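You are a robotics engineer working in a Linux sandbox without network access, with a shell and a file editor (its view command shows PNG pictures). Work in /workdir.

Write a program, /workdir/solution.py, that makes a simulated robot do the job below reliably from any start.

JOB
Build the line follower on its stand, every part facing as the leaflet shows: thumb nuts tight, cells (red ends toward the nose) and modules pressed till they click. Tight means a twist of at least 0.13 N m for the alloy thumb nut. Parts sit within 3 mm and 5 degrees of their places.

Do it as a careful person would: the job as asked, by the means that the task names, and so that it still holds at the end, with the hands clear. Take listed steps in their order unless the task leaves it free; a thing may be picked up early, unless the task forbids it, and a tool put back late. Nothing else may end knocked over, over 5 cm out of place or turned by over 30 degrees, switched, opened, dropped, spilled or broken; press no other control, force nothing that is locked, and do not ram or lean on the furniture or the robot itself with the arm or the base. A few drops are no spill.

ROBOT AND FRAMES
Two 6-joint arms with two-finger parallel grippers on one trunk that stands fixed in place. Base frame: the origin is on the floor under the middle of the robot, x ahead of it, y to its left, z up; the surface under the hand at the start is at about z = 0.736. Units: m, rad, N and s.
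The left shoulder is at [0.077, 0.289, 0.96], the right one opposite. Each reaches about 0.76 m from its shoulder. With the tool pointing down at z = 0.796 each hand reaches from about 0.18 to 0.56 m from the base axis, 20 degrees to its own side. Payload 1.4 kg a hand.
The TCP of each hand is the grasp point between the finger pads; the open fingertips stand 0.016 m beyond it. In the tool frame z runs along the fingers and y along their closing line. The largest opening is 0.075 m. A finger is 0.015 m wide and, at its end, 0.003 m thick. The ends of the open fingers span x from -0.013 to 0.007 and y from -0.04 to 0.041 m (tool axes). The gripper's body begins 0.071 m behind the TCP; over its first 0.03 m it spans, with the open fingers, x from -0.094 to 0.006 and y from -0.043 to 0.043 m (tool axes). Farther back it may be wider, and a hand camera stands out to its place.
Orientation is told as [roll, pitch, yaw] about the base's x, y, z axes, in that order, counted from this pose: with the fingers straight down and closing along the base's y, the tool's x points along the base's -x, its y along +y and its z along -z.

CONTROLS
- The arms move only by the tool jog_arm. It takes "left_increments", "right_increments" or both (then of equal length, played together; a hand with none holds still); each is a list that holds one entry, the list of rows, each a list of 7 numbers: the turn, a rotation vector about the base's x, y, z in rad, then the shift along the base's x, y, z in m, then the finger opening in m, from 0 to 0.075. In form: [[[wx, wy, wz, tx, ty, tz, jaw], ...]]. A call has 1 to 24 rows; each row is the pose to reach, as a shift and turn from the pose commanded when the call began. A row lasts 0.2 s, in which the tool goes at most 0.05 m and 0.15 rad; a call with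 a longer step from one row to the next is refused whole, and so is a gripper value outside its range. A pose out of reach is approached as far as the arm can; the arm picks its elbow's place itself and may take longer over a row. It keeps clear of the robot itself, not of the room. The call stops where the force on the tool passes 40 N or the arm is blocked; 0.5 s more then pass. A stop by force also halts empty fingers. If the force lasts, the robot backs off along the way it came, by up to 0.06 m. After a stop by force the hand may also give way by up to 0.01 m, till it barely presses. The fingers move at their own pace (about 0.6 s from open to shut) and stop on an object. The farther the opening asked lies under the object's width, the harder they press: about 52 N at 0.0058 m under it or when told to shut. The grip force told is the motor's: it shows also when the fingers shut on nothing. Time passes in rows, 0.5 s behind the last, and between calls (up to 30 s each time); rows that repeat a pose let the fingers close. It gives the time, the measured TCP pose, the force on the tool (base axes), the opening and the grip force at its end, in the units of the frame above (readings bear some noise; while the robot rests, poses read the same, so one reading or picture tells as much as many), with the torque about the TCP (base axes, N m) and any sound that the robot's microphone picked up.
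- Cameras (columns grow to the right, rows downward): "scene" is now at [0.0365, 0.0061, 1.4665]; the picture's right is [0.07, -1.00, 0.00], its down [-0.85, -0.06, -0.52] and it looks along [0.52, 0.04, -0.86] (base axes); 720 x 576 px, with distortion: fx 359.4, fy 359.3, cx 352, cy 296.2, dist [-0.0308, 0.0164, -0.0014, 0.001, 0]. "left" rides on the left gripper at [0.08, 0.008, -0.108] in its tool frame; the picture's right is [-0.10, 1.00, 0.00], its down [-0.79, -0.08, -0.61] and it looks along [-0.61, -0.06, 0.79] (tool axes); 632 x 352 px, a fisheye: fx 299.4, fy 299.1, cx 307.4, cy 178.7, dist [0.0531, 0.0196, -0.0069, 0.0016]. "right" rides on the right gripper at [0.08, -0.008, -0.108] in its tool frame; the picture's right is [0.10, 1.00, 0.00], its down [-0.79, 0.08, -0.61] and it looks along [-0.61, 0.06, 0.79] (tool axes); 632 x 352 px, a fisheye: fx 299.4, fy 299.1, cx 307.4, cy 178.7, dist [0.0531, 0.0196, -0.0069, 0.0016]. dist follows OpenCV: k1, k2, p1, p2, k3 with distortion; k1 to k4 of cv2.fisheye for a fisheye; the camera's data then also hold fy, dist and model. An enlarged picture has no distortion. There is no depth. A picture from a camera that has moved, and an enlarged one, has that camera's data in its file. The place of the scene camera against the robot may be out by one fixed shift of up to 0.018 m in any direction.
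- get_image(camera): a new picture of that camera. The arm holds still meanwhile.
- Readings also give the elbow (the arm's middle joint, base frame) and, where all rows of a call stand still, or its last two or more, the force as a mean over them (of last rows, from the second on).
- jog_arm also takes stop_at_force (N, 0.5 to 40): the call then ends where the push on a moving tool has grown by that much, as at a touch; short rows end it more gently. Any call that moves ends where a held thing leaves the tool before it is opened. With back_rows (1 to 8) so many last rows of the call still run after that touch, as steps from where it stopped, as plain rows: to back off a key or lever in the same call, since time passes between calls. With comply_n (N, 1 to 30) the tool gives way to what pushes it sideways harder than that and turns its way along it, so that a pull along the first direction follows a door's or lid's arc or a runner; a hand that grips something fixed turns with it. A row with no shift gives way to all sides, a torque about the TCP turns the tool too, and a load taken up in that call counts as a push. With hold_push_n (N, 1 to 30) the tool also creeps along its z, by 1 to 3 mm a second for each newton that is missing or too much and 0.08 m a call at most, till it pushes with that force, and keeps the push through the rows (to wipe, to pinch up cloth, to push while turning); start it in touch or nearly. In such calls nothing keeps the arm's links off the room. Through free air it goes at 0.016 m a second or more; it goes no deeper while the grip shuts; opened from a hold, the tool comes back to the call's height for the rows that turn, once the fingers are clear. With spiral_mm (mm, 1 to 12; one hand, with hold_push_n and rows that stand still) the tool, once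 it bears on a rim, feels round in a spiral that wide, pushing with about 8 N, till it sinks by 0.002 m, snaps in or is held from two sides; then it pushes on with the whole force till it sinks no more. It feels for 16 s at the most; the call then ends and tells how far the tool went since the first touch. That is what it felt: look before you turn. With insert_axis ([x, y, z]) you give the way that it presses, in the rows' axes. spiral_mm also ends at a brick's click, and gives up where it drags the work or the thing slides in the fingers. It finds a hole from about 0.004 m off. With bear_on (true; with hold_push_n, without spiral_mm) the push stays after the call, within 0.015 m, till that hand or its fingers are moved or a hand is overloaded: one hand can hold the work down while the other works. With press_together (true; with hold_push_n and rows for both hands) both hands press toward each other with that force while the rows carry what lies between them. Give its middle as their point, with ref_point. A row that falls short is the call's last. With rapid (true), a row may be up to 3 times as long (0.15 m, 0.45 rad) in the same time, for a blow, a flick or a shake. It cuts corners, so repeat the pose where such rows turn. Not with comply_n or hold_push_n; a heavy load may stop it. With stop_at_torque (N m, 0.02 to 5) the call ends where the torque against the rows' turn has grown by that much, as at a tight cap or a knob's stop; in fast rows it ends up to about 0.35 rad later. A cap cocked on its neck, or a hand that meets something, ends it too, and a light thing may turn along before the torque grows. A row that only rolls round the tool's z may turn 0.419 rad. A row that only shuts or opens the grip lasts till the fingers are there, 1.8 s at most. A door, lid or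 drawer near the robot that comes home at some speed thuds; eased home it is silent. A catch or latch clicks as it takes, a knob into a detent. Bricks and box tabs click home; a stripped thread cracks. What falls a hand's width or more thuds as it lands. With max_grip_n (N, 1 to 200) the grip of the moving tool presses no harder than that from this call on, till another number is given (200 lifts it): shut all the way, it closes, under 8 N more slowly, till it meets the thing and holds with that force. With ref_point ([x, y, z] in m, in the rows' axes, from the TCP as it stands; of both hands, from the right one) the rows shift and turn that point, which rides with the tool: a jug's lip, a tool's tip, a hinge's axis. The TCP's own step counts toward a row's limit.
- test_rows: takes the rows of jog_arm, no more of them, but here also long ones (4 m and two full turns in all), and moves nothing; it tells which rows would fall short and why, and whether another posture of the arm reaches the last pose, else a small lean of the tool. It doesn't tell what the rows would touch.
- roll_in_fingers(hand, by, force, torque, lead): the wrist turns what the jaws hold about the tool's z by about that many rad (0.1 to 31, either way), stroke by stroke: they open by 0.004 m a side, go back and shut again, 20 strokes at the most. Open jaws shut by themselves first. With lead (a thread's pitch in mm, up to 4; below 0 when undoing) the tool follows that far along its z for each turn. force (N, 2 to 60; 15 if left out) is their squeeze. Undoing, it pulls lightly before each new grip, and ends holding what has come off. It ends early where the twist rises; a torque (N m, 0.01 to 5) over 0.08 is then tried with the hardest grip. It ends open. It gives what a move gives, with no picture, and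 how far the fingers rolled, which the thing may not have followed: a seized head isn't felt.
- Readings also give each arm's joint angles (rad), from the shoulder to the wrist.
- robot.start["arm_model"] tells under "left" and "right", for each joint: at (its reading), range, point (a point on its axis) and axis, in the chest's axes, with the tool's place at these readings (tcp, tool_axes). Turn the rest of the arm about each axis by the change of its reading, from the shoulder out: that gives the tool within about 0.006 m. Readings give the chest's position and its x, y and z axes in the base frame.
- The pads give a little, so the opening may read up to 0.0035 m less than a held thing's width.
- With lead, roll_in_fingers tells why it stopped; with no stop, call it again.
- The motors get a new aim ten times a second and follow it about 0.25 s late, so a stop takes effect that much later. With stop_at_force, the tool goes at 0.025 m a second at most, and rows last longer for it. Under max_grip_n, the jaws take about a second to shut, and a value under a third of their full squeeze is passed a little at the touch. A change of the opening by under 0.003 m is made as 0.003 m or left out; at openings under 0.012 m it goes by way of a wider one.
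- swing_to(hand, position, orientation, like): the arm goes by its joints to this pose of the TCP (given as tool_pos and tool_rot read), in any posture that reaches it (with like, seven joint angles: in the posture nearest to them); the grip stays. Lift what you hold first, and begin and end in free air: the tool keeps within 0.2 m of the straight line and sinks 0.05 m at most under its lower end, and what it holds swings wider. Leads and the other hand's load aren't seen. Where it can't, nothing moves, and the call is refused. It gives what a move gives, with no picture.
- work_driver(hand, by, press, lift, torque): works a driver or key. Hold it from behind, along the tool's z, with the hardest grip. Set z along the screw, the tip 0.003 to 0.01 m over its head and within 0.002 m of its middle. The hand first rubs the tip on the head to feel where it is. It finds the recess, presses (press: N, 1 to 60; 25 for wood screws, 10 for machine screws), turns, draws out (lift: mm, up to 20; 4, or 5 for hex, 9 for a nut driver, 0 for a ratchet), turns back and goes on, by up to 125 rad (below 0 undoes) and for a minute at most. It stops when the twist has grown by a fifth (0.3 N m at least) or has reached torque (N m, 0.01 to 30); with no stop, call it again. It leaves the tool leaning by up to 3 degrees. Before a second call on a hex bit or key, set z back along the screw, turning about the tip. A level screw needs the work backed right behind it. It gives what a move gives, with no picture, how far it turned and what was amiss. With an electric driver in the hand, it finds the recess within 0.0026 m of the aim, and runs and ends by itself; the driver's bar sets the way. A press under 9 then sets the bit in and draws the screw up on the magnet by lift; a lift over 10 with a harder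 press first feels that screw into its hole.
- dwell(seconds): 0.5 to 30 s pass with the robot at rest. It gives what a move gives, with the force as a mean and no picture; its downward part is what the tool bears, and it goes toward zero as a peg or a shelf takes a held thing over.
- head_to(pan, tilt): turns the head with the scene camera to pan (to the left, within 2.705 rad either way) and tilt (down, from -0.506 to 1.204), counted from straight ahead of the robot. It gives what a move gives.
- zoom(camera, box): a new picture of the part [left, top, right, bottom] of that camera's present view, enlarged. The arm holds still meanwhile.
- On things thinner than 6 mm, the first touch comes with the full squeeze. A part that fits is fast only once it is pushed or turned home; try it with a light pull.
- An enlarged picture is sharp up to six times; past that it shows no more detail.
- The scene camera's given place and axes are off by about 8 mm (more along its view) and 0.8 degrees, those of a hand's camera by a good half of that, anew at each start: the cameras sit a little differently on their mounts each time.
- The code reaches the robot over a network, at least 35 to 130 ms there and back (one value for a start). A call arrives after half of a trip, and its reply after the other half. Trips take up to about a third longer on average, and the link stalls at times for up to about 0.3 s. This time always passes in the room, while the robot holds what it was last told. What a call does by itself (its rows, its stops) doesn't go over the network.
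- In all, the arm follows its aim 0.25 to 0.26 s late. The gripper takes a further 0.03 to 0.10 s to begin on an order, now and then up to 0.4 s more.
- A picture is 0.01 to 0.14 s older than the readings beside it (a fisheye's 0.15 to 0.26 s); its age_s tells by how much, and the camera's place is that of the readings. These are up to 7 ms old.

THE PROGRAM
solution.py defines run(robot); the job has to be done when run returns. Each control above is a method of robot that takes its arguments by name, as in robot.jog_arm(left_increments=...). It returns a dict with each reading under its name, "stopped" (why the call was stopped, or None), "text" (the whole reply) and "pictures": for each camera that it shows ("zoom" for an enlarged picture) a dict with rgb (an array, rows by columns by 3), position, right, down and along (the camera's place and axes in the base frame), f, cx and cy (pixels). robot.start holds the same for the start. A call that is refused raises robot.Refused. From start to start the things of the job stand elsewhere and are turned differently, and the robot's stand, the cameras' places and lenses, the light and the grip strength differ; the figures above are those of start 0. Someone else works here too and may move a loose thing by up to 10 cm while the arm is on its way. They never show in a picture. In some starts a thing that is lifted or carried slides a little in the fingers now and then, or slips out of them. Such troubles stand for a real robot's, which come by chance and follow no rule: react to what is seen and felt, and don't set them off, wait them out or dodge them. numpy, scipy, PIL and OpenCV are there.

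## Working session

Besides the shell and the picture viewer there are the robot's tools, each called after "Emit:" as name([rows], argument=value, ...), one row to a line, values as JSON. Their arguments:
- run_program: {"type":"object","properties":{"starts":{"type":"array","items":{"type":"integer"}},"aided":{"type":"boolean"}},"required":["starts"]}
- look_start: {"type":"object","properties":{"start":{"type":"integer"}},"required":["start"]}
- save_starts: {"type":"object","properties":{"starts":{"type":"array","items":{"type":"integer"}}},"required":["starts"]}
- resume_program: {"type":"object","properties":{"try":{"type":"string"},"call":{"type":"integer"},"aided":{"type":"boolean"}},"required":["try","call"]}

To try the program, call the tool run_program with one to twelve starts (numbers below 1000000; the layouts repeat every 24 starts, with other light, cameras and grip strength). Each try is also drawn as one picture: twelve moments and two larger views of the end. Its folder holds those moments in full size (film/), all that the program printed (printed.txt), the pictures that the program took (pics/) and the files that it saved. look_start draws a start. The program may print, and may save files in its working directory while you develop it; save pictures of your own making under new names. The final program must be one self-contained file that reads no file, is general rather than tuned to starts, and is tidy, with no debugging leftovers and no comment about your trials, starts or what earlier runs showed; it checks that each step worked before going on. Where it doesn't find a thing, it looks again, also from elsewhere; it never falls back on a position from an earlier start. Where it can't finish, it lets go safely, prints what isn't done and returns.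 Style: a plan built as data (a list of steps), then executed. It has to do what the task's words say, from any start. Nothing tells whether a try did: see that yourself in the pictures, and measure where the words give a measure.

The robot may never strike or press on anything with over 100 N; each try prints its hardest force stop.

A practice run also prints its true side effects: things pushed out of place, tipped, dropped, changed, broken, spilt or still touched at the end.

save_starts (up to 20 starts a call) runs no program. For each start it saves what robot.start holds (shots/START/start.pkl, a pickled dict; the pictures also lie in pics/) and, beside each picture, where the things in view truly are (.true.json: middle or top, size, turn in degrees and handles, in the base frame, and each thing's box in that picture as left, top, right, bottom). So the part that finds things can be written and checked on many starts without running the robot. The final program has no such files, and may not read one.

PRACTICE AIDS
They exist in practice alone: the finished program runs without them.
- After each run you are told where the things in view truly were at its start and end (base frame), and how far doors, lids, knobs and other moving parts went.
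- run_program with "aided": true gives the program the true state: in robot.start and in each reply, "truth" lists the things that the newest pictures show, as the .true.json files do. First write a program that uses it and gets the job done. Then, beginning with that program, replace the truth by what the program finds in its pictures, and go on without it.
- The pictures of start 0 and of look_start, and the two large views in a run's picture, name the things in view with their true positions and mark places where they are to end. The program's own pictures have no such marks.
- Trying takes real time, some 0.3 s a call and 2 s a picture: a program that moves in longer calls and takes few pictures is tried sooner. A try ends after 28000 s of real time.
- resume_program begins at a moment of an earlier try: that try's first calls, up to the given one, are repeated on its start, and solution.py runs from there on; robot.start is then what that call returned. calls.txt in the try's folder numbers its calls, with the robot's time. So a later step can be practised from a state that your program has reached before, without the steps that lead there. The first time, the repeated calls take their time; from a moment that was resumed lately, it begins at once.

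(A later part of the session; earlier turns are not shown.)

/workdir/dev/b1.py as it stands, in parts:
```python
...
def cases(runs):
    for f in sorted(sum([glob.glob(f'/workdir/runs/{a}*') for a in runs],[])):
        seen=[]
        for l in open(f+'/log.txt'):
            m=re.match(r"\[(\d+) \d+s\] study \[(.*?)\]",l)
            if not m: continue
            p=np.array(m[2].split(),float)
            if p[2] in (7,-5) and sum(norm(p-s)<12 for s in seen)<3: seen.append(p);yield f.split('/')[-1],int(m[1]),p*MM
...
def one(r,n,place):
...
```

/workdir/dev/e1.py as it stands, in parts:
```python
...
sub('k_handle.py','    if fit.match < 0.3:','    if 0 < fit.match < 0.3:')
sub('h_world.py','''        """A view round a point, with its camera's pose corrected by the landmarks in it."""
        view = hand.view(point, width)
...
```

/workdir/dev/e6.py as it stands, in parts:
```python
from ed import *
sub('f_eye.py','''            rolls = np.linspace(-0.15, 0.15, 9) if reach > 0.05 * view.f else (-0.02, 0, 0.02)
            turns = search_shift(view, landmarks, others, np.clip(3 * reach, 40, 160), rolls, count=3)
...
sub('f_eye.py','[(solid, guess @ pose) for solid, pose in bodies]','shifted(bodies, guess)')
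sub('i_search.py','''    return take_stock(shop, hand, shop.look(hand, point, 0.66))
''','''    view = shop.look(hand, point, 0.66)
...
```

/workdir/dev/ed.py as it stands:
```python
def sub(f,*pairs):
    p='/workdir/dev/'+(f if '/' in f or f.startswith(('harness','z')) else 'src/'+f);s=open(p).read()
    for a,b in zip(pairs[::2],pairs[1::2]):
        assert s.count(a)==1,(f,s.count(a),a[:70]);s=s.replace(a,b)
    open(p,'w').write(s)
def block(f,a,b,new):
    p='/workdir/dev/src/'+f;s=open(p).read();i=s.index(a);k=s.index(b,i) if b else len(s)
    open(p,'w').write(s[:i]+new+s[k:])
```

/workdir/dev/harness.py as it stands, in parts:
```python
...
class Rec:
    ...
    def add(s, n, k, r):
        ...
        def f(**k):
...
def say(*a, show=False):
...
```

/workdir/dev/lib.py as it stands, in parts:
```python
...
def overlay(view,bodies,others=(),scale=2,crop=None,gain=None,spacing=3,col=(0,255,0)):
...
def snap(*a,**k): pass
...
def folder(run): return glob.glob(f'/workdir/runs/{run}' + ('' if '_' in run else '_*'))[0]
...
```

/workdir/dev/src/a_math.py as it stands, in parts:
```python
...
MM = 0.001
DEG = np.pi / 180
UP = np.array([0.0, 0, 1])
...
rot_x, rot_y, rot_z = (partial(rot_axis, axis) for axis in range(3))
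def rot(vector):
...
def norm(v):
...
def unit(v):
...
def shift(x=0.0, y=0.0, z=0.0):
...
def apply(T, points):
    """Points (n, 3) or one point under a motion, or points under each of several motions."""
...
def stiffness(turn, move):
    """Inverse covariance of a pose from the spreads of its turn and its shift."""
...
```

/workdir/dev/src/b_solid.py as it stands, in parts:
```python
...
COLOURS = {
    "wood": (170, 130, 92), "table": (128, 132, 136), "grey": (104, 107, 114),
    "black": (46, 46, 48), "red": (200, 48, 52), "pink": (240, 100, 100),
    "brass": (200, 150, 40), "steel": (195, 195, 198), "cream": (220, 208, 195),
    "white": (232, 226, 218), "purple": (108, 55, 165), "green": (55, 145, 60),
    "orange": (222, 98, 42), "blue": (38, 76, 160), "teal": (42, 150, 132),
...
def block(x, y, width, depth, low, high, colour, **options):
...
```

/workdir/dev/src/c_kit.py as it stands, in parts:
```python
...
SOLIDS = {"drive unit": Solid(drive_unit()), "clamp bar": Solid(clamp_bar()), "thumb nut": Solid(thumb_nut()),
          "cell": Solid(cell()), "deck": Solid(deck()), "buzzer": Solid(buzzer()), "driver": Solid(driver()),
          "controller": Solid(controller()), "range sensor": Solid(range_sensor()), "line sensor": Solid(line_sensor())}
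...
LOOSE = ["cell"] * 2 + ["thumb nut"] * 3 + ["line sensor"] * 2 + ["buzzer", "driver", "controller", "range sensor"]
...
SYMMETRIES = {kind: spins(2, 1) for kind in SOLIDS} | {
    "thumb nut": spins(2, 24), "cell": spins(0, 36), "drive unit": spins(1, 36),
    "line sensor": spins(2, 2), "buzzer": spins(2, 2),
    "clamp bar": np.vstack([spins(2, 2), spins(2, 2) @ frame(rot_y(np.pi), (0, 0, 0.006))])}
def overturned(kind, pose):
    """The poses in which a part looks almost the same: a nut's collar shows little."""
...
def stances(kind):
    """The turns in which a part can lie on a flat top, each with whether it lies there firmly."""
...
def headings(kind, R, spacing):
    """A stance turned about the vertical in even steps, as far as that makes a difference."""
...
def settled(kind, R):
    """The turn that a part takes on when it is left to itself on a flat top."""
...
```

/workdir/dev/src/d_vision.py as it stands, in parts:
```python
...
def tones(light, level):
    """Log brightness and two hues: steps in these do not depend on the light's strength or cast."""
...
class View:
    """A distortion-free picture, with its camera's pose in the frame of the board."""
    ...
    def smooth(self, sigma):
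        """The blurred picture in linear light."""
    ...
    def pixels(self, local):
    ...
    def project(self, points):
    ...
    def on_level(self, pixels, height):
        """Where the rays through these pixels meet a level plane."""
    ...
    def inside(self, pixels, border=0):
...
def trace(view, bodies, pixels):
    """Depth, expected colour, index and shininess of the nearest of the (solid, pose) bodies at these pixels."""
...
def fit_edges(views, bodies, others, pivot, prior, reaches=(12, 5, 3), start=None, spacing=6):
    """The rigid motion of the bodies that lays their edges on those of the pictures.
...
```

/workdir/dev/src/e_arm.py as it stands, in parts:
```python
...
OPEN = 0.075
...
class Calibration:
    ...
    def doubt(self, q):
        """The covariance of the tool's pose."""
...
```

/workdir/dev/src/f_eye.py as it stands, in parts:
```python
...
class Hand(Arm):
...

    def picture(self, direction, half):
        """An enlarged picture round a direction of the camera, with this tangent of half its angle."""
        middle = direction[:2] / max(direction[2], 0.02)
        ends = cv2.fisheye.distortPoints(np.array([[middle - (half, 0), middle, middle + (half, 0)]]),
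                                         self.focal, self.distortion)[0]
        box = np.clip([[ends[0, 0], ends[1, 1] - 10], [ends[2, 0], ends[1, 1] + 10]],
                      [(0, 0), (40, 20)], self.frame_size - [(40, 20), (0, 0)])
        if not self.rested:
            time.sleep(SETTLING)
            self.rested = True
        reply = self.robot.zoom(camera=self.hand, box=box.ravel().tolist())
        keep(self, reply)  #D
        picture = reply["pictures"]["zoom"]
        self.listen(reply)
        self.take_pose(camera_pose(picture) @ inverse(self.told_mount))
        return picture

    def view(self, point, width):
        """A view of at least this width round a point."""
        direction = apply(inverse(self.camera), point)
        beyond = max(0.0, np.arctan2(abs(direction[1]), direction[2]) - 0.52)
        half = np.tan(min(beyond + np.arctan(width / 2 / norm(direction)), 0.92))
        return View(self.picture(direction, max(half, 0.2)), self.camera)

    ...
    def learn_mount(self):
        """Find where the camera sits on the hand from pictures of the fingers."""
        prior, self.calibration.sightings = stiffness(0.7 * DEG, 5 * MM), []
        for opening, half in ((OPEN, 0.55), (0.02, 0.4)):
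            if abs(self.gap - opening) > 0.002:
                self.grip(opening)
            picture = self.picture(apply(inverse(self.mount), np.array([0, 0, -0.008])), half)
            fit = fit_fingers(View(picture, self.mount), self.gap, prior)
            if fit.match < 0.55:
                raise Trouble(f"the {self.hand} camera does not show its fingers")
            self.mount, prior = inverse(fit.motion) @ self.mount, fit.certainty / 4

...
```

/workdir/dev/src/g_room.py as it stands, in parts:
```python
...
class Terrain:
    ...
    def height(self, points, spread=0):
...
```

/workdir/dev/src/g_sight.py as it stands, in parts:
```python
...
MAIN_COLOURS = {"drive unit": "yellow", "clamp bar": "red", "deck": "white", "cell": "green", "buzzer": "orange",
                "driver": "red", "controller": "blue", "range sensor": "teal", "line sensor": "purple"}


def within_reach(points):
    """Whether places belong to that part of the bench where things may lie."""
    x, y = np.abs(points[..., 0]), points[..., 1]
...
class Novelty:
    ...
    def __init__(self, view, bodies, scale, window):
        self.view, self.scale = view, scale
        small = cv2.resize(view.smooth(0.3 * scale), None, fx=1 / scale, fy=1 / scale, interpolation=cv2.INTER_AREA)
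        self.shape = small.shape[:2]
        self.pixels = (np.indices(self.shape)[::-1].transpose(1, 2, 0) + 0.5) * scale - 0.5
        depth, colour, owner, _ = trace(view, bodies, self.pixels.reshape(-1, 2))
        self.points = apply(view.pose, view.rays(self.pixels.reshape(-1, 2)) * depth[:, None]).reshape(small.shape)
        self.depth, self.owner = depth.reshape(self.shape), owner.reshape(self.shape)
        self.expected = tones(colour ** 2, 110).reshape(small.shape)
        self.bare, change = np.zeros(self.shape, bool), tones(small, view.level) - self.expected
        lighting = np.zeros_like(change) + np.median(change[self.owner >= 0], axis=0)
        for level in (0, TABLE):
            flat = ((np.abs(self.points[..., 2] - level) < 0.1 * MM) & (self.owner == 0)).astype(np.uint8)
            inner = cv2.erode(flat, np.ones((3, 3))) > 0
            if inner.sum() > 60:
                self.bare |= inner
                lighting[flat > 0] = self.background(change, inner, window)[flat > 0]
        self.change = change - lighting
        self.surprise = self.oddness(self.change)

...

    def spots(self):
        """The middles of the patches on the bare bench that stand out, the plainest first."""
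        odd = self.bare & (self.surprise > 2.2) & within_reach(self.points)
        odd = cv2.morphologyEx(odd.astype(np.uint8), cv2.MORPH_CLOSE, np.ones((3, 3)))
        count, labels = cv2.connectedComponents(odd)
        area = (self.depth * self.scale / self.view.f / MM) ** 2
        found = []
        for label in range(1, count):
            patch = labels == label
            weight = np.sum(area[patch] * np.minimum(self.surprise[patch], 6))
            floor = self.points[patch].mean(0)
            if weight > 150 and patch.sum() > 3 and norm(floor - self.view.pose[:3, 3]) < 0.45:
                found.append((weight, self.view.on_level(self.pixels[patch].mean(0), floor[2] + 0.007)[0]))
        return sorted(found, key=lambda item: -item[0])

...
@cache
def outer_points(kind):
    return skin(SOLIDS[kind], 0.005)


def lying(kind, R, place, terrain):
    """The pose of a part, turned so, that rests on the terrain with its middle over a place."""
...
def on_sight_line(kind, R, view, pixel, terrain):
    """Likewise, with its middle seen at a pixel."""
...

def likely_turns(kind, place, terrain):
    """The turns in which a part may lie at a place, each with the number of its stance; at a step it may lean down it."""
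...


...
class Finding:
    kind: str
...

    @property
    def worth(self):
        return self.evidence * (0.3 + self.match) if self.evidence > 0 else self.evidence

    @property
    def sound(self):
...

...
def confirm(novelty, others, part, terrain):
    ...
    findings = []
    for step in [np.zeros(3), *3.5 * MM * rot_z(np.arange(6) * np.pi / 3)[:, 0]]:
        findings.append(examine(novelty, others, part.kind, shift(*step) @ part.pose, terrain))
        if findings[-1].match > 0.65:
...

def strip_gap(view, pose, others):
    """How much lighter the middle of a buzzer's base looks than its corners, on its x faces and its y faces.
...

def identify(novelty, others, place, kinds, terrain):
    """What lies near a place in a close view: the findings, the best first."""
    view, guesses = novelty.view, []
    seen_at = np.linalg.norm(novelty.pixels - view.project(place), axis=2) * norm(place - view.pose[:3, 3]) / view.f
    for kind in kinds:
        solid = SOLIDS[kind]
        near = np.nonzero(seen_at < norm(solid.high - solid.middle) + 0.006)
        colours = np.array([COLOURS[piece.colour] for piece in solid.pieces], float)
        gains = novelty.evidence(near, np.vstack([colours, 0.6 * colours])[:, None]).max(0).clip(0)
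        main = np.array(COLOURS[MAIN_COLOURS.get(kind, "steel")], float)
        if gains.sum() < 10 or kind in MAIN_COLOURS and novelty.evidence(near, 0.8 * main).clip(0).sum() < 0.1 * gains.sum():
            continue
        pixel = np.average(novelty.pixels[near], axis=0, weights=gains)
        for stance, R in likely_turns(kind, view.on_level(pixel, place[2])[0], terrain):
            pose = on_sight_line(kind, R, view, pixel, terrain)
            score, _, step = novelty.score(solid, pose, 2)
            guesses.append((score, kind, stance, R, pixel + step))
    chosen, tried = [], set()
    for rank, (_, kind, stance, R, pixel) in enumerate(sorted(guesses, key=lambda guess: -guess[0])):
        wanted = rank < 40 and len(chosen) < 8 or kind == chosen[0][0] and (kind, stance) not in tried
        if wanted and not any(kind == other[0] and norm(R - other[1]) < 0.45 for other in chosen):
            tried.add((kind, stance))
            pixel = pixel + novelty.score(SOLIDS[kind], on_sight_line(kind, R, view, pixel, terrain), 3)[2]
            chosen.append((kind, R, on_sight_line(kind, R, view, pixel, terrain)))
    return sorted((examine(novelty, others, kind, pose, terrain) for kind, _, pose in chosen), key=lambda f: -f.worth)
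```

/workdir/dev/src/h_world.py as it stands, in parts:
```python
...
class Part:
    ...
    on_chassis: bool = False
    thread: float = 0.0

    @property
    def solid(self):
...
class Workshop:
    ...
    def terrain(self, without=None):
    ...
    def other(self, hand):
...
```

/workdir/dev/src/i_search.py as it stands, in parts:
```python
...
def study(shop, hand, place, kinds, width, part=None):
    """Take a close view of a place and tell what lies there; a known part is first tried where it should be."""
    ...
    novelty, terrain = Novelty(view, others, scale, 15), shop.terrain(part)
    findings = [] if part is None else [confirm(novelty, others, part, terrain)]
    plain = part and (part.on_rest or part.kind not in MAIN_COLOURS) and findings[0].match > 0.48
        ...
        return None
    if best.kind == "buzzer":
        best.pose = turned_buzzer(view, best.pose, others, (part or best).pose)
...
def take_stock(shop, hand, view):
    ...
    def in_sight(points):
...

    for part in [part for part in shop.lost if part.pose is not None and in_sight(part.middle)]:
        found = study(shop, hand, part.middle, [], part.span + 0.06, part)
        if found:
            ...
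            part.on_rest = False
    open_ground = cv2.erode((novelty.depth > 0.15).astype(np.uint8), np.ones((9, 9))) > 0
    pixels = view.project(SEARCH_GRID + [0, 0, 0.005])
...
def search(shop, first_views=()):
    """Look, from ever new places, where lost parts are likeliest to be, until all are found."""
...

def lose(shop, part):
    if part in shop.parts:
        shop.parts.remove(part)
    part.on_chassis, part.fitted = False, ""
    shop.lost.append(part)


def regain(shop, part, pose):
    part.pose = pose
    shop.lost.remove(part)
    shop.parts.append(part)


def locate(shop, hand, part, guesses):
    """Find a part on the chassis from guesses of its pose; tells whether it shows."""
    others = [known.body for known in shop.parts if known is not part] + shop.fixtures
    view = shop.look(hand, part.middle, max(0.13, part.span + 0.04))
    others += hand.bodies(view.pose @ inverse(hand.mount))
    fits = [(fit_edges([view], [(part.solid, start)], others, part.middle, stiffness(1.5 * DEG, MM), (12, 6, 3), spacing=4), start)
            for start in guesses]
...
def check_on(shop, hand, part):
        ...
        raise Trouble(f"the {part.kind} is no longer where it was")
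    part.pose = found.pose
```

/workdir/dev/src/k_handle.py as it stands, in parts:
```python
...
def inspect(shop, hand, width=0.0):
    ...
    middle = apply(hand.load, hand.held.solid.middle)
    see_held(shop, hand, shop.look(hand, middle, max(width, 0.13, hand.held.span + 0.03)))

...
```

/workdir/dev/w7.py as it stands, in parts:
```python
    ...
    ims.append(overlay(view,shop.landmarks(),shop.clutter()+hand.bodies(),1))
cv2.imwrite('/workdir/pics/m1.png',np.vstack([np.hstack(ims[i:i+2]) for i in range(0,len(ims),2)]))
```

```bash
cd /workdir/dev; cp -r src /tmp/src_047; python - <<'E'
from ed import *
block('g_sight.py','    def spots(self):','@cache\ndef outer_points','''    def spots(self, colours=()):
        """The middles of the patches that stand out from the bare bench, or elsewhere have one of some colours; the plainest first."""
        odd = self.bare & (self.surprise > 2.2)
        for colour in colours:
            alike = (self.evidence(0.8 * np.array(COLOURS[colour])) > 0.3) & (self.depth > 0.15)
            odd |= cv2.morphologyEx(alike.astype(np.uint8), cv2.MORPH_OPEN, np.ones((3, 3))) > 0
        odd = cv2.morphologyEx((odd & within_reach(self.points)).astype(np.uint8), cv2.MORPH_CLOSE, np.ones((3, 3)))
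        count, labels = cv2.connectedComponents(odd)
        area = (self.depth * self.scale / self.view.f / MM) ** 2
        found = []
        for label in range(1, count):
            patch = labels == label
            weight = np.sum(area[patch] * np.minimum(self.surprise[patch], 6))
            floor = self.points[patch].mean(0)
            if weight > 150 and patch.sum() > 3 and norm(floor - self.view.pose[:3, 3]) < 0.45:
                found.append((weight, self.view.on_level(self.pixels[patch].mean(0), floor[2] + 0.007)[0]))
        return sorted(found, key=lambda item: -item[0])

    def evidence(self, colour):
        """For each place of the picture, how much better a colour explains it than the known bodies do."""
        key = tuple(np.round(colour / 10))
        if key not in self.maps:
            meant = tones((10 * np.array(key)) ** 2, 110) - self.expected
            miss = (self.change - meant) / np.array([0.4, 0.14, 0.14])
            miss[..., 1:] /= 1 + 1.2 * np.linalg.norm(meant[..., 1:], axis=-1, keepdims=True)
            plain = np.where(self.bare, np.minimum(self.surprise, 8), np.minimum(self.surprise / 3, 2.5))
            self.maps[key] = np.log((1 + plain ** 2 / 2) / (2 + np.minimum(np.sum(miss ** 2, axis=-1), 40)))
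        return self.maps[key]

    def score(self, solid, pose, reach=0, stride=1):
        """The evidence for a body at the best of its shifts by some strides, that shift, its area (mm2) and the share of it that shows."""
        at, skip = (self.view.project(apply(pose, solid.corners)) + 0.5) / self.scale, max(1, stride // 2)
        low, high = (np.clip(end, 0, self.shape[::-1]).astype(int) for end in (at.min(0), at.max(0) + 1))
        places = np.mgrid[low[1]:high[1]:skip, low[0]:high[0]:skip].reshape(2, -1)
        depth, colour, owner, _ = trace(self.view, [(solid, pose)], self.pixels[tuple(places)])
        shown = (owner == 0) & (depth < self.depth[tuple(places)] + 0.004)
        if not shown.any():
            return -np.inf, np.zeros(2), 0.0, 0.0
        steps = stride * np.mgrid[-reach:reach + 1, -reach:reach + 1].reshape(2, -1, 1)
        at = np.clip(places[:, None, shown] + steps, 0, np.array(self.shape)[:, None, None] - 1)
        shades, which = np.unique(np.round(colour[shown], -1), axis=0, return_inverse=True)
        totals = sum(self.evidence(shade)[tuple(at[..., which.ravel() == k])].sum(1) for k, shade in enumerate(shades))
        area = (depth[shown].mean() * skip * self.scale / self.view.f / MM) ** 2
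        return area * totals.max(), steps[::-1, totals.argmax(), 0] * self.scale, area * shown.sum(), shown.sum() / np.sum(owner == 0)


''')
block('g_sight.py','def likely_turns','def strip_gap','''def unlike(kind, turns, R, angle):
    """Whether a turn of a part looks different, by more than an angle, from all of some others."""
    return not turns or np.einsum("nab,sab->ns", turns, R @ SYMMETRIES[kind][:, :3, :3]).max() < 1 + 2 * np.cos(angle)


def leaning(kind, ways):
    """The turns in which a part may lie flat or leaning down some ways, each with the number of its stance."""
    leans = [np.eye(3)] + [rot(np.cross(UP, way) * angle * DEG) for angle in (13, 27, 40) for way in ways]
    return [(k, lean @ turn) for lean in leans for k, (R, _) in enumerate(stances(kind)) for turn in headings(kind, R, 15 * DEG)]


@cache
def leaning_anyhow(kind):
    found = []
    for stance, R in leaning(kind, COMPASS):
        if unlike(kind, [turn for _, turn in found], R, 13 * DEG):
            found.append((stance, R))
    return found


def likely_turns(kind, place, terrain):
    """At a step, a small part may lean down it; a long one may lie across anything near by."""
    solid = SOLIDS[kind]
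    heights = terrain.height(place + np.multiply.outer([0.2, 0.4, 0.6][:1 + 2 * (solid.span > LONG)] if solid.span > LONG else [0.4], COMPASS * solid.span))
    if np.ptp(heights) < 0.004:
        return leaning(kind, [])
    if solid.span > LONG:
        return leaning_anyhow(kind)
    return leaning(kind, [unit((heights.mean() - heights[0]) @ COMPASS + 1e-9)])


@dataclass
class Finding:
    kind: str
    pose: np.ndarray
    match: float
    evidence: float
    area: float
    shown: float

    @property
    def worth(self):
        return max(self.evidence, 60 * self.match) * (0.3 + self.match)

    @property
    def sound(self):
        """Colours and outline both speak for it, or else the outline alone does so beyond doubt."""
        return self.shown > 0.65 and self.match > (0.45 if self.evidence > 0.25 * self.area else 0.75)


def examine(novelty, others, kind, pose, terrain):
    """Fit a part that lies on the terrain to a picture, beginning at a guess; the larger it is, the more its size tells its height."""
    solid, view = SOLIDS[kind], novelty.view
    per_mm, bulk = view.f * MM / norm(pose[:3, 3] - view.pose[:3, 3]), max(1.0, solid.span / 0.05)
    for reaches in ((max(2.4 * per_mm * bulk, 9), 7), (6, 3)):
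        flat = np.ptp(terrain.height(apply(pose, outer_points(kind)))) < MM
        level = flat and settled(kind, pose[:3, :3])[2] @ pose[2, :3] > np.cos(6 * DEG)
        prior = stiffness(np.array([0.15, 0.15, 8] if level else [5, 5, 8]) * DEG, np.array([3, 3, (0.15 if level else 0.4) * bulk ** 2]) * bulk * MM)
        R, middle = pose[:3, :3], apply(pose, solid.middle)
        steep = unit(view.pose[:3, 3] - middle)[2] > 0.45
        resting = on_sight_line(kind, R, view, view.project(middle), terrain) if steep else lying(kind, R, middle, terrain)
        pose = pose if solid.span > LONG and reaches[0] < 9 else resting
        fit = fit_edges([view], [(solid, pose)], others, apply(pose, solid.middle), prior, reaches, spacing=4)
        pose = fit.motion @ pose
    evidence, _, area, shown = novelty.score(solid, pose)
    return Finding(kind, pose, fit.match, evidence, area, shown)


def confirm(novelty, others, kind, pose, terrain, rings=1):
    """Fit a part where it should be, and if need be from a little to each side."""
    findings = []
    steps = [3.5 * MM * ring * way for ring in range(rings + 1) for way in rot_z(np.linspace(0, 2 * np.pi, 6 * ring or 1, False))[:, 0]]
    for step in steps:
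        findings.append(examine(novelty, others, kind, shift(*step) @ pose, terrain))
        if findings[-1].match > SURE:
            break
    return max(findings, key=lambda found: found.match)


''')
block('g_sight.py','def identify',None,'''def identify(novelty, others, place, kinds, terrain):
    """What lies near a place in a close view: the findings, the best first."""
    view, guesses, findings = novelty.view, [], []
    distance = norm(place - view.pose[:3, 3])
    seen_at = np.linalg.norm(novelty.pixels - view.project(place), axis=2) * distance / view.f

    def aligned(kind, R, pixel, reach, share):
        stride = max(1, round(share * SOLIDS[kind].span * view.f / distance / novelty.scale))
        score, step, *_ = novelty.score(SOLIDS[kind], on_sight_line(kind, R, view, pixel, terrain), reach, stride)
        return score, pixel + step

    for kind in kinds:
        near = seen_at < SOLIDS[kind].span / 2 + 0.006
        colours = {name: np.array(COLOURS[name]) for name in {piece.colour for piece in SOLIDS[kind].pieces}}
        gains = np.max([novelty.evidence(shade * colour)[near] for colour in colours.values() for shade in (1, 0.6)], 0).clip(0)
        if kind not in MAIN_COLOURS:
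            findings.append(confirm(novelty, others, kind, lying(kind, np.eye(3), place, terrain), terrain, 2))
        elif novelty.evidence(0.8 * colours[MAIN_COLOURS[kind]])[near].clip(0).sum() < 0.1 * gains.sum():
            continue
        if gains.sum() > 10:
            middle = np.average(novelty.pixels[near], axis=0, weights=gains)
            guesses += [(*aligned(kind, R, middle, 6, 0.06), kind, stance, R)
                        for stance, R in likely_turns(kind, view.on_level(middle, place[2])[0], terrain)]
    guesses.sort(key=lambda guess: -guess[0])
    chosen, tried = {kind: [] for kind in kinds}, set()
    for rank, (score, pixel, kind, stance, R) in enumerate(guesses):
        rival = not chosen[kind] and score > 0.7 * guesses[0][0]
        wanted = rank < 40 and len(findings) < 9 or rival or kind == guesses[0][2] and (kind, stance) not in tried
        if wanted and unlike(kind, chosen[kind], R, 18 * DEG):
            tried.add((kind, stance))
            chosen[kind].append(R)
            pose = on_sight_line(kind, R, view, aligned(kind, R, pixel, 3, 0.03)[1], terrain)
            findings.append(examine(novelty, others, kind, pose, terrain))
    return sorted(findings, key=lambda found: -found.worth)
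''')
sub('g_sight.py',
'''    heights = terrain.height(place + np.multiply.outer([0.2, 0.4, 0.6][:1 + 2 * (solid.span > LONG)] if solid.span > LONG else [0.4], COMPASS * solid.span))
''','''    heights = terrain.height(place + np.multiply.outer([0.2, 0.4, 0.6] if solid.span > LONG else [0.4], COMPASS * solid.span))
''',
'''"line sensor": "purple"}
''','''"line sensor": "purple"}
COMPASS = rot_z(np.arange(16) * np.pi / 8)[:, 0]
LONG = 0.06
SURE = 0.7
''',
'''        self.view, self.scale = view, scale
''','''        self.view, self.scale, self.maps = view, scale, {}
''')
sub('h_world.py','''
    @property
    def span(self):
        return norm(self.solid.high - self.solid.low)
''','','''    thread: float = 0.0
''','''    thread: float = 0.0
    match: float = 1.0
''')
block('i_search.py','    findings = [] if part is None','    if best.kind == "buzzer"','''    expected = part and confirm(novelty, others, part.kind, part.pose, terrain)
    findings = [expected] if part else []
    if not (part and part.on_rest and expected.match > 0.48):
        findings += identify(novelty, others, place, kinds, terrain)
    for found in findings[:2]:
        findings += [confirm(novelty, others, found.kind, pose, terrain) for pose in overturned(found.kind, found.pose)]
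    best = max(findings, key=lambda found: found.worth * (1.06 if found is expected else 1), default=None)
    say('study', place / MM, [(f.kind[:4], int(np.degrees(np.arccos(np.clip(f.pose[2, 2], -1, 1)))), int(max(f.evidence, -9999)), int(f.area), round(float(f.match), 2)) for f in ([best] + findings[:3] if best else [])])  #D
    snap('study', view, [(SOLIDS[best.kind], best.pose)] if best else others, others)  #D
    if not (best and best.sound):
        best = expected if part and expected.match > 0.48 and expected.shown > 0.4 and expected.worth > 0.6 * best.worth else None
    if best is None:
        return None
''')
E
sed -i 's/part\.span/part.solid.span/g; s/hand\.held\.span/hand.held.solid.span/g' src/*.py; grep -n "self.middle" -B3 -A3 src/b_solid.py
```

```text
75-        self.face_colour = np.repeat([COLOURS[p.colour] for p in pieces], counts, axis=0).astype(float)
76-        self.face_shiny = np.repeat([p.colour == "steel" for p in pieces], counts)
77-        self.low, self.high = self.corners.min(0), self.corners.max(0)
78:        self.middle = (self.low + self.high) / 2
79-
80-
```

```bash
cd /workdir/dev; python - <<'E'
from ed import *
sub('b_solid.py','''        self.middle = (self.low + self.high) / 2
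''','''        self.middle, self.span = (self.low + self.high) / 2, norm(self.high - self.low)
''')
block('i_search.py','    for part in [part for part in shop.lost if part.pose is not None and in_sight','    open_ground =','''    strayed = [part for part in shop.lost if part.pose is not None]
    for part in strayed:
        if in_sight(part.middle):
            regain(shop, study(shop, hand, part.middle, [], part.solid.span + 0.06, part))
    for _, spot in novelty.spots({MAIN_COLOURS[part.kind] for part in strayed if part.kind in MAIN_COLOURS})[:16]:
        known = any(np.min(np.linalg.norm(apply(part.pose, outer_points(part.kind))[:, :2] - spot[:2], axis=1)) < 0.009
                    for part in shop.parts)
        if shop.lost and in_sight(spot) and not known:
            kinds = {part.kind for part in shop.lost + shop.parts if not (part.fitted or part.on_rest)}
            regain(shop, study(shop, hand, spot, sorted(kinds), 0.1 if kinds <= set(LOOSE) else 0.2))
''')
block('i_search.py','def lose','def locate','''def lose(shop, part):
    if part in shop.parts:
        shop.parts.remove(part)
    shop.lost.append(Part(part.kind, part.pose))


def regain(shop, found):
    """A finding takes the place of a lost part of its kind, or else of one that was seen less surely."""
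    if found is None:
        return
    for stock in (shop.lost, shop.parts):
        rivals = [part for part in stock if part.kind == found.kind and (stock is shop.lost or part.match < found.match - 0.1)]
        if rivals:
            stock.remove(min(rivals, key=lambda part: part.match))
            shop.parts.append(Part(found.kind, found.pose, match=found.match))
            return


''')
sub('i_search.py','''    found = study(shop, hand, part.middle, [part.kind], max(0.11, part.solid.span + 0.05), part)
    if not found:
''','''    kinds = sorted({other.kind for other in [part, *shop.lost]})
    found = study(shop, hand, part.middle, kinds, max(0.11, part.solid.span + 0.05), part)
    if not found or found.kind != part.kind:
''','''    part.pose = found.pose
''','''    part.pose, part.match = found.pose, 1.0
''')
E
timeout 575 ./B new 047_start5[0138] 047_start6; grep -vE "^(hit|none)" /tmp/b_new.txt
```

```text
none 158  miss 13  hit 77  stance 1  false 7  time 3.09063
miss 047_start50 16 [ 22. 109.   7.] line sensor 0 0 2.3
false 047_start50 39 [-133.    3.    7.] thumb nut/179<[] 0.78 -0.9 0.3
false 047_start50 113 [-133.  -29.    7.] thumb nut/107<[] 0.47 0.44 2.9
false 047_start50 114 [-151.  -41.    7.] thumb nut/77<[] 0.47 0.38 2.3
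miss 047_start51 31 [-136.  116.    7.] cell 0 0 0.3
false 047_start53 26 [135.   3.   7.] thumb nut/180<[] 0.78 0.18 1.1
miss 047_start53 98 [-317.  -13.    7.] drive unit 0 0 6.1
miss 047_start53 100 [-324.   54.    7.] drive unit 0 0 5.4
miss 047_start53 104 [-302.  -12.    7.] drive unit 0 0 9.2
miss 047_start53 110 [-325.  -17.    7.] drive unit 0 0 7.7
false 047_start58 39 [-133.    3.    7.] thumb nut/0<[] 0.93 -0.52 0.4
miss 047_start58 126 [-115. -230.   -5.] drive unit 0 0 2.6
miss 047_start58 462 [  37. -100.    7.] thumb nut 0 0 1.9
stance 047_start58 467 [  31. -123.    7.] thumb nut/180<[('thumb nut', 0)] 0.89 -0.78 0.4
miss 047_start61 16 [173.  59.   7.] thumb nut 0 0 0.3
false 047_start61 21 [465.  54.  -5.] thumb nut/180<[('controller', 176)] 0.77 1.02 0.4
miss 047_start61 777 [ 171. -209.   -5.] line sensor 0 0 1.0
miss 047_start61 786 [ 173. -210.   -5.] line sensor 0 0 1.7
miss 047_start61 791 [ 171. -213.   -5.] line sensor 0 0 1.9
false 047_start65 14 [ 233. -171.   -5.] thumb nut/0<[('line sensor', 0), ('buzzer', 104)] 0.5 0.33 0.4
miss 047_start65 16 [-191.  -70.    7.] cell 0 0 2.3
```

```bash
cd /workdir/dev; cat > b2.py <<'E'
# show study results: b2.py cols size run/call...
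import b1,lib,sys,re
from b1 import *
ims=[]
def snap_(tag,view,bodies,others=()):
    ims.append(cv2.resize(overlay(view,bodies,others,1,spacing=4),(S,S),interpolation=cv2.INTER_AREA))
lib.snap=snap_;lib.say=lambda *a,**k:print(*a) if a[0]=='study' else 0
cols,S=int(sys.argv[1]),int(sys.argv[2])
for a in sys.argv[3:]:
    r,n=a.split('/');r=r if '_' in r else glob.glob(f'/workdir/runs/*_start{r}')[-1].split('/')[-1]
    m=re.search(rf"\[{n} \d+s\] study \[(.*?)\]",open(folder(r)+'/log.txt').read())
    print(a,one(r,int(n),np.array(m[1].split(),float)*MM)[:4]);cv2.putText(ims[-1],a,(3,14),0,.5,(0,255,255),1)
while len(ims)%cols: ims.append(ims[0]*0)
cv2.imwrite('/workdir/pics/m1.png',np.vstack([np.hstack(ims[i:i+cols]) for i in range(0,len(ims),cols)]))
E
python b2.py 4 320 50/16 50/113 51/31 53/26 58/39 58/467 61/16 61/21 65/14 65/16 58/462 53/104 | cut -c1-180
```

```text
study [ 22.45 109.15   7.  ] [('thum', 43, 132, 139, 0.74), ('thum', 43, 132, 139, 0.74), ('thum', 89, 154, 163, 0.58), ('thum', 0, 130, 141, 0.66)]
50/16 ('miss', 'line sensor', 0, 0)
study [-132.73  -28.79    7.  ] [('thum', 106, 95, 218, 0.47), ('thum', 78, 88, 252, 0.49), ('thum', 15, 97, 205, 0.39), ('thum', 80, 81, 252, 0.41)]
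50/113 ('false', 'thumb nut/107<[]', np.float64(0.47), np.float64(0.44))
study [-135.51  115.79    7.  ] [('thum', 0, -9999, 0, 0.0), ('thum', 0, -9999, 0, 0.0), ('thum', 180, -9999, 0, 0.0)]
51/31 ('miss', 'cell', 0, 0)
study [134.59   3.12   7.  ] [('thum', 179, 3, 17, 0.78), ('thum', 0, 1, 20, 0.74), ('thum', 12, -24, 141, 0.42), ('thum', 87, -1, 46, 0.41)]
53/26 ('false', 'thumb nut/180<[]', np.float64(0.78), np.float64(0.18))
study [-133.04    2.71    7.  ] [('thum', 0, -7, 15, 0.93), ('thum', 0, -7, 15, 0.93), ('thum', 179, -7, 14, 0.92)]
58/39 ('false', 'thumb nut/0<[]', np.float64(0.93), np.float64(-0.52))
study [  31.09 -122.6     7.  ] [('thum', 179, -23, 29, 0.89), ('thum', 0, -18, 20, 0.79), ('thum', 179, -23, 29, 0.89)]
58/467 ('stance', "thumb nut/180<[('thumb nut', 0)]", np.float64(0.89), np.float64(-0.78))
study [172.52  58.52   7.  ] [('thum', 0, -9999, 0, 0.0), ('thum', 0, -9999, 0, 0.0), ('thum', 180, -9999, 0, 0.0)]
61/16 ('miss', 'thumb nut', 0, 0)
study [465.02  54.2   -5.  ] [('thum', 179, 25, 25, 0.77), ('thum', 0, 11, 41, 0.64), ('thum', 179, 25, 25, 0.77)]
61/21 ('false', "thumb nut/180<[('controller', 176)]", np.float64(0.77), np.float64(1.02))
study [ 233.45 -170.52   -5.  ] [('thum', 0, 11, 36, 0.5), ('thum', 0, 11, 36, 0.5), ('thum', 179, -8, 139, 0.5)]
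65/14 ('false', "thumb nut/0<[('line sensor', 0), ('buzzer', 104)]", np.float64(0.5), np.float64(0.33))
study [-190.84  -70.19    7.  ] [('cell', 17, 1083, 491, 0.71), ('cell', 17, 1083, 491, 0.71), ('cell', 8, 1170, 509, 0.54), ('cell', 49, 952, 497, 0.58)]
65/16 ('miss', 'cell', 0, 0)
study [ 36.52 -99.69   7.  ] [('thum', 89, -174, 436, 0.54), ('thum', 89, -174, 436, 0.54), ('thum', 90, -231, 390, 0.54), ('thum', 90, -116, 450, 0.51)]
58/462 ('miss', 'thumb nut', 0, 0)
study [-301.68  -12.26    7.  ] [('cont', 93, 443, 417, 0.25), ('cont', 93, 443, 417, 0.25), ('cont', 89, 403, 434, 0.25), ('cont', 91, 375, 442, 0.24)]
53/104 ('miss', 'drive unit', 0, 0)
```

View /workdir/pics/m1.png

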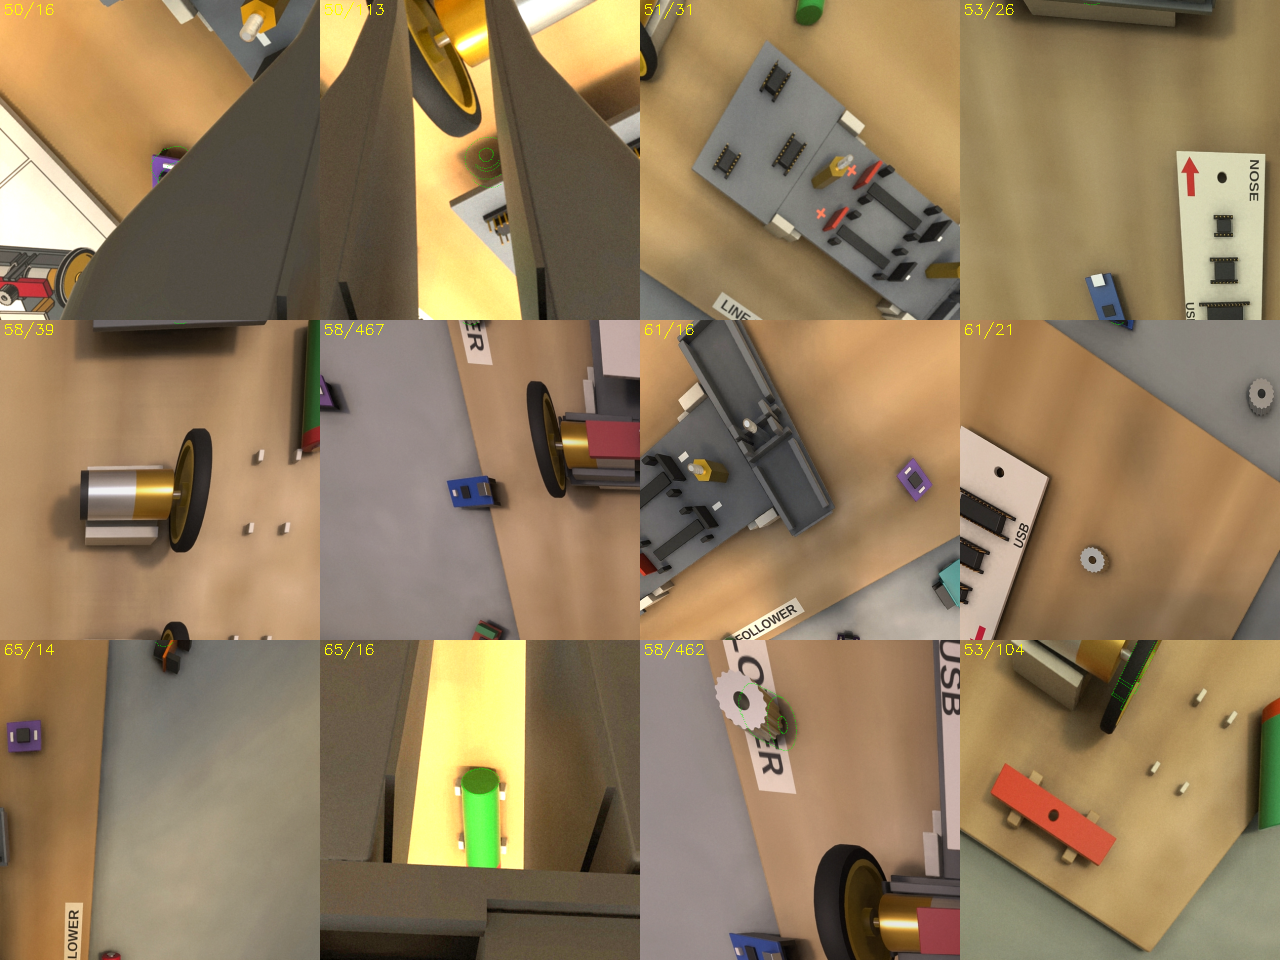

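```bash
cd /workdir/dev; python - <<'E'
from ed import *
block('f_eye.py','    def picture(self','        if not self.rested','''    def picture(self, direction, half):
        """An enlarged picture round a direction of the camera, with this half of its angle."""
        rays = np.array([[direction[:2] / max(direction[2], 0.02), (np.tan(half), 0)]])
        middle, side = cv2.fisheye.distortPoints(rays, self.focal, self.distortion)[0]
        reach = (side[0] - self.focal[0, 2], 10)
        box = np.clip([middle - reach, middle + reach], [(0, 0), (40, 20)], self.frame_size - [(40, 20), (0, 0)])
''')
sub('f_eye.py','''        half = np.tan(min(beyond + np.arctan(width / 2 / norm(direction)), 0.92))
        return View(self.picture(direction, max(half, 0.2)), self.camera)''','''        return View(self.picture(direction, np.clip(beyond + np.arctan(width / 2 / norm(direction)), 0.2, 0.92)), self.camera)''',
'((OPEN, 0.55), (0.02, 0.4))','((OPEN, 0.5), (0.02, 0.38))')
sub('g_sight.py','''        return area * totals.max(), steps[::-1, totals.argmax(), 0] * self.scale, area * shown.sum(), shown.sum() / np.sum(owner == 0)
''','''        share = self.view.inside(corners).mean() * shown.sum() / np.sum(owner == 0)
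        return area * totals.max(), steps[::-1, totals.argmax(), 0] * self.scale, area * shown.sum(), share
''','''        at, skip = (self.view.project(apply(pose, solid.corners)) + 0.5) / self.scale, max(1, stride // 2)
''','''        corners = self.view.project(apply(pose, solid.corners))
        at, skip = (corners + 0.5) / self.scale, max(1, stride // 2)
''','''            findings.append(confirm(novelty, others, kind, lying(kind, np.eye(3), place, terrain), terrain, 2))
''','''            bore = likeliest_bore(view, novelty.pixels[seen_at < max(0.022, 1.5 * seen_at.min())], place + 0.005 * UP)
            findings.append(examine(novelty, others, kind, lying(kind, np.eye(3), bore, terrain), terrain))
''','''def identify(''','''def likeliest_bore(view, pixels, place):
    """Which of some pixels looks most like a nut's bore, dark in an even ring; gives its point at the height of a place."""
    rings = view.project(place + np.multiply.outer([MM, 4.5 * MM, 7 * MM], COMPASS).reshape(-1, 3)) - view.project(place)
    tone = cv2.remap(tones(view.smooth(1.2), view.level)[..., 0], (pixels[:, None] + rings).astype(np.float32), None, cv2.INTER_LINEAR)
    bore, ring = np.split(tone, [len(COMPASS)], axis=1)
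    return view.on_level(pixels[np.argmax((ring.mean(1) - bore.mean(1)) / (ring.std(1) + 0.03))], place[2])[0]


def identify(''','''def confirm(novelty, others, kind, pose, terrain, rings=1):''','''def confirm(novelty, others, kind, pose, terrain):''',
'''    steps = [3.5 * MM * ring * way for ring in range(rings + 1) for way in rot_z(np.linspace(0, 2 * np.pi, 6 * ring or 1, False))[:, 0]]
    for step in steps:
''','''    for step in [np.zeros(3), *3.5 * MM * rot_z(np.arange(6) * np.pi / 3)[:, 0]]:
''','''        return self.shown > 0.65 and self.match > (0.45 if self.evidence > 0.25 * self.area else 0.75)
''','''        needed = 0.75 if self.evidence < 0.25 * self.area else 0.45 if self.kind in MAIN_COLOURS else 0.58
        return self.shown > 0.65 and self.match > needed
''')
E
timeout 575 ./B new 047_start5[0138] 047_start6; grep -vE "^(hit|none)" /tmp/b_new.txt; grep ^hit /tmp/b_new.txt | awk '$(NF-2)<0.66'
```

```text
none 163  miss 17  hit 76  time 2.74453
miss 047_start50 16 [ 22. 109.   7.] line sensor 0 0 1.8
miss 047_start50 22 [371.  -6.   7.] line sensor 0 0 3.2
miss 047_start51 31 [-136.  116.    7.] cell 0 0 0.4
miss 047_start53 98 [-317.  -13.    7.] drive unit 0 0 5.1
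miss 047_start53 100 [-324.   54.    7.] drive unit 0 0 4.1
miss 047_start53 104 [-302.  -12.    7.] drive unit 0 0 8.2
miss 047_start53 110 [-325.  -17.    7.] drive unit 0 0 5.8
miss 047_start58 126 [-115. -230.   -5.] drive unit 0 0 2.2
miss 047_start58 462 [  37. -100.    7.] thumb nut 0 0 1.5
miss 047_start58 467 [  31. -123.    7.] thumb nut 0 0 0.4
miss 047_start61 16 [173.  59.   7.] thumb nut 0 0 0.4
miss 047_start61 21 [465.  54.  -5.] controller 0 0 0.4
miss 047_start61 777 [ 171. -209.   -5.] line sensor 0 0 0.6
miss 047_start61 786 [ 173. -210.   -5.] line sensor 0 0 1.5
miss 047_start61 791 [ 171. -213.   -5.] line sensor 0 0 1.5
miss 047_start65 14 [ 233. -171.   -5.] line sensor 0 0 0.4
miss 047_start65 16 [-191.  -70.    7.] cell 0 0 2.2
hit 047_start50 14 [ 154. -171.   -5.] controller/0 0.48 1.34 3.3
hit 047_start51 14 [176. -75.   7.] line sensor/0 0.6 1.86 3.3
hit 047_start51 20 [ 390. -164.   -5.] range sensor/90 0.63 1.31 2.1
hit 047_start58 53 [455.   0.  -5.] range sensor/90 0.64 1.19 2.4
hit 047_start61 13 [ 200. -173.   -5.] range sensor/90 0.63 1.26 1.9
hit 047_start61 51 [466.  53.  -5.] controller/177 0.54 1.0 2.3
hit 047_start65 26 [ 244. -175.   -5.] line sensor/0 0.52 0.9 1.6
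hit 047_start65 29 [ 232. -170.   -5.] line sensor/0 0.63 1.29 2.9
hit 047_start65 792 [ 218. -168.   -5.] buzzer/104 0.62 1.26 1.4
```

```bash
cd /workdir/dev; python b2.py 4 320 50/22 58/462 50/14 65/26 65/29 61/51 51/14 53/110 | cut -c1-180 | grep study
```

```text
study [370.88  -5.6    7.  ] [('line', 0, 710, 362, 0.66), ('line', 0, 710, 362, 0.66), ('line', 0, 675, 368, 0.38), ('line', 138, 576, 371, 0.36)]
study [ 36.52 -99.69   7.  ] [('thum', 89, -174, 436, 0.54), ('thum', 89, -174, 436, 0.54), ('thum', 90, -231, 390, 0.54), ('thum', 90, -116, 450, 0.51)]
study [ 154.1  -170.52   -5.  ] [('cont', 0, 1370, 1022, 0.48), ('cont', 0, 1370, 1022, 0.48), ('cont', 0, 1042, 1008, 0.38), ('cont', 177, 726, 1014, 0.31)]
study [ 243.81 -175.05   -5.  ] [('line', 0, 235, 262, 0.52), ('line', 0, 235, 262, 0.52), ('thum', 90, 153, 212, 0.55), ('thum', 0, 156, 235, 0.53)]
study [ 232.04 -170.43   -5.  ] [('line', 0, 576, 446, 0.63), ('line', 0, 576, 446, 0.63), ('thum', 43, 325, 343, 0.45), ('thum', 43, 296, 334, 0.49)]
study [466.02  53.43  -5.  ] [('cont', 177, 989, 989, 0.54), ('cont', 177, 989, 989, 0.54), ('cont', 177, 976, 979, 0.52), ('cont', 145, 867, 1014, 0.17)]
study [176.28 -74.68   7.  ] [('line', 0, 879, 471, 0.6), ('line', 0, 879, 471, 0.6), ('thum', 43, 537, 342, 0.59), ('line', 138, 635, 495, 0.21)]
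study [-325.34  -17.09    7.  ] [('driv', 85, 530, 1135, 0.13), ('driv', 85, 530, 1135, 0.13), ('buzz', 103, 414, 331, 0.11), ('driv', 120, 414, 530, 0.11)]
```

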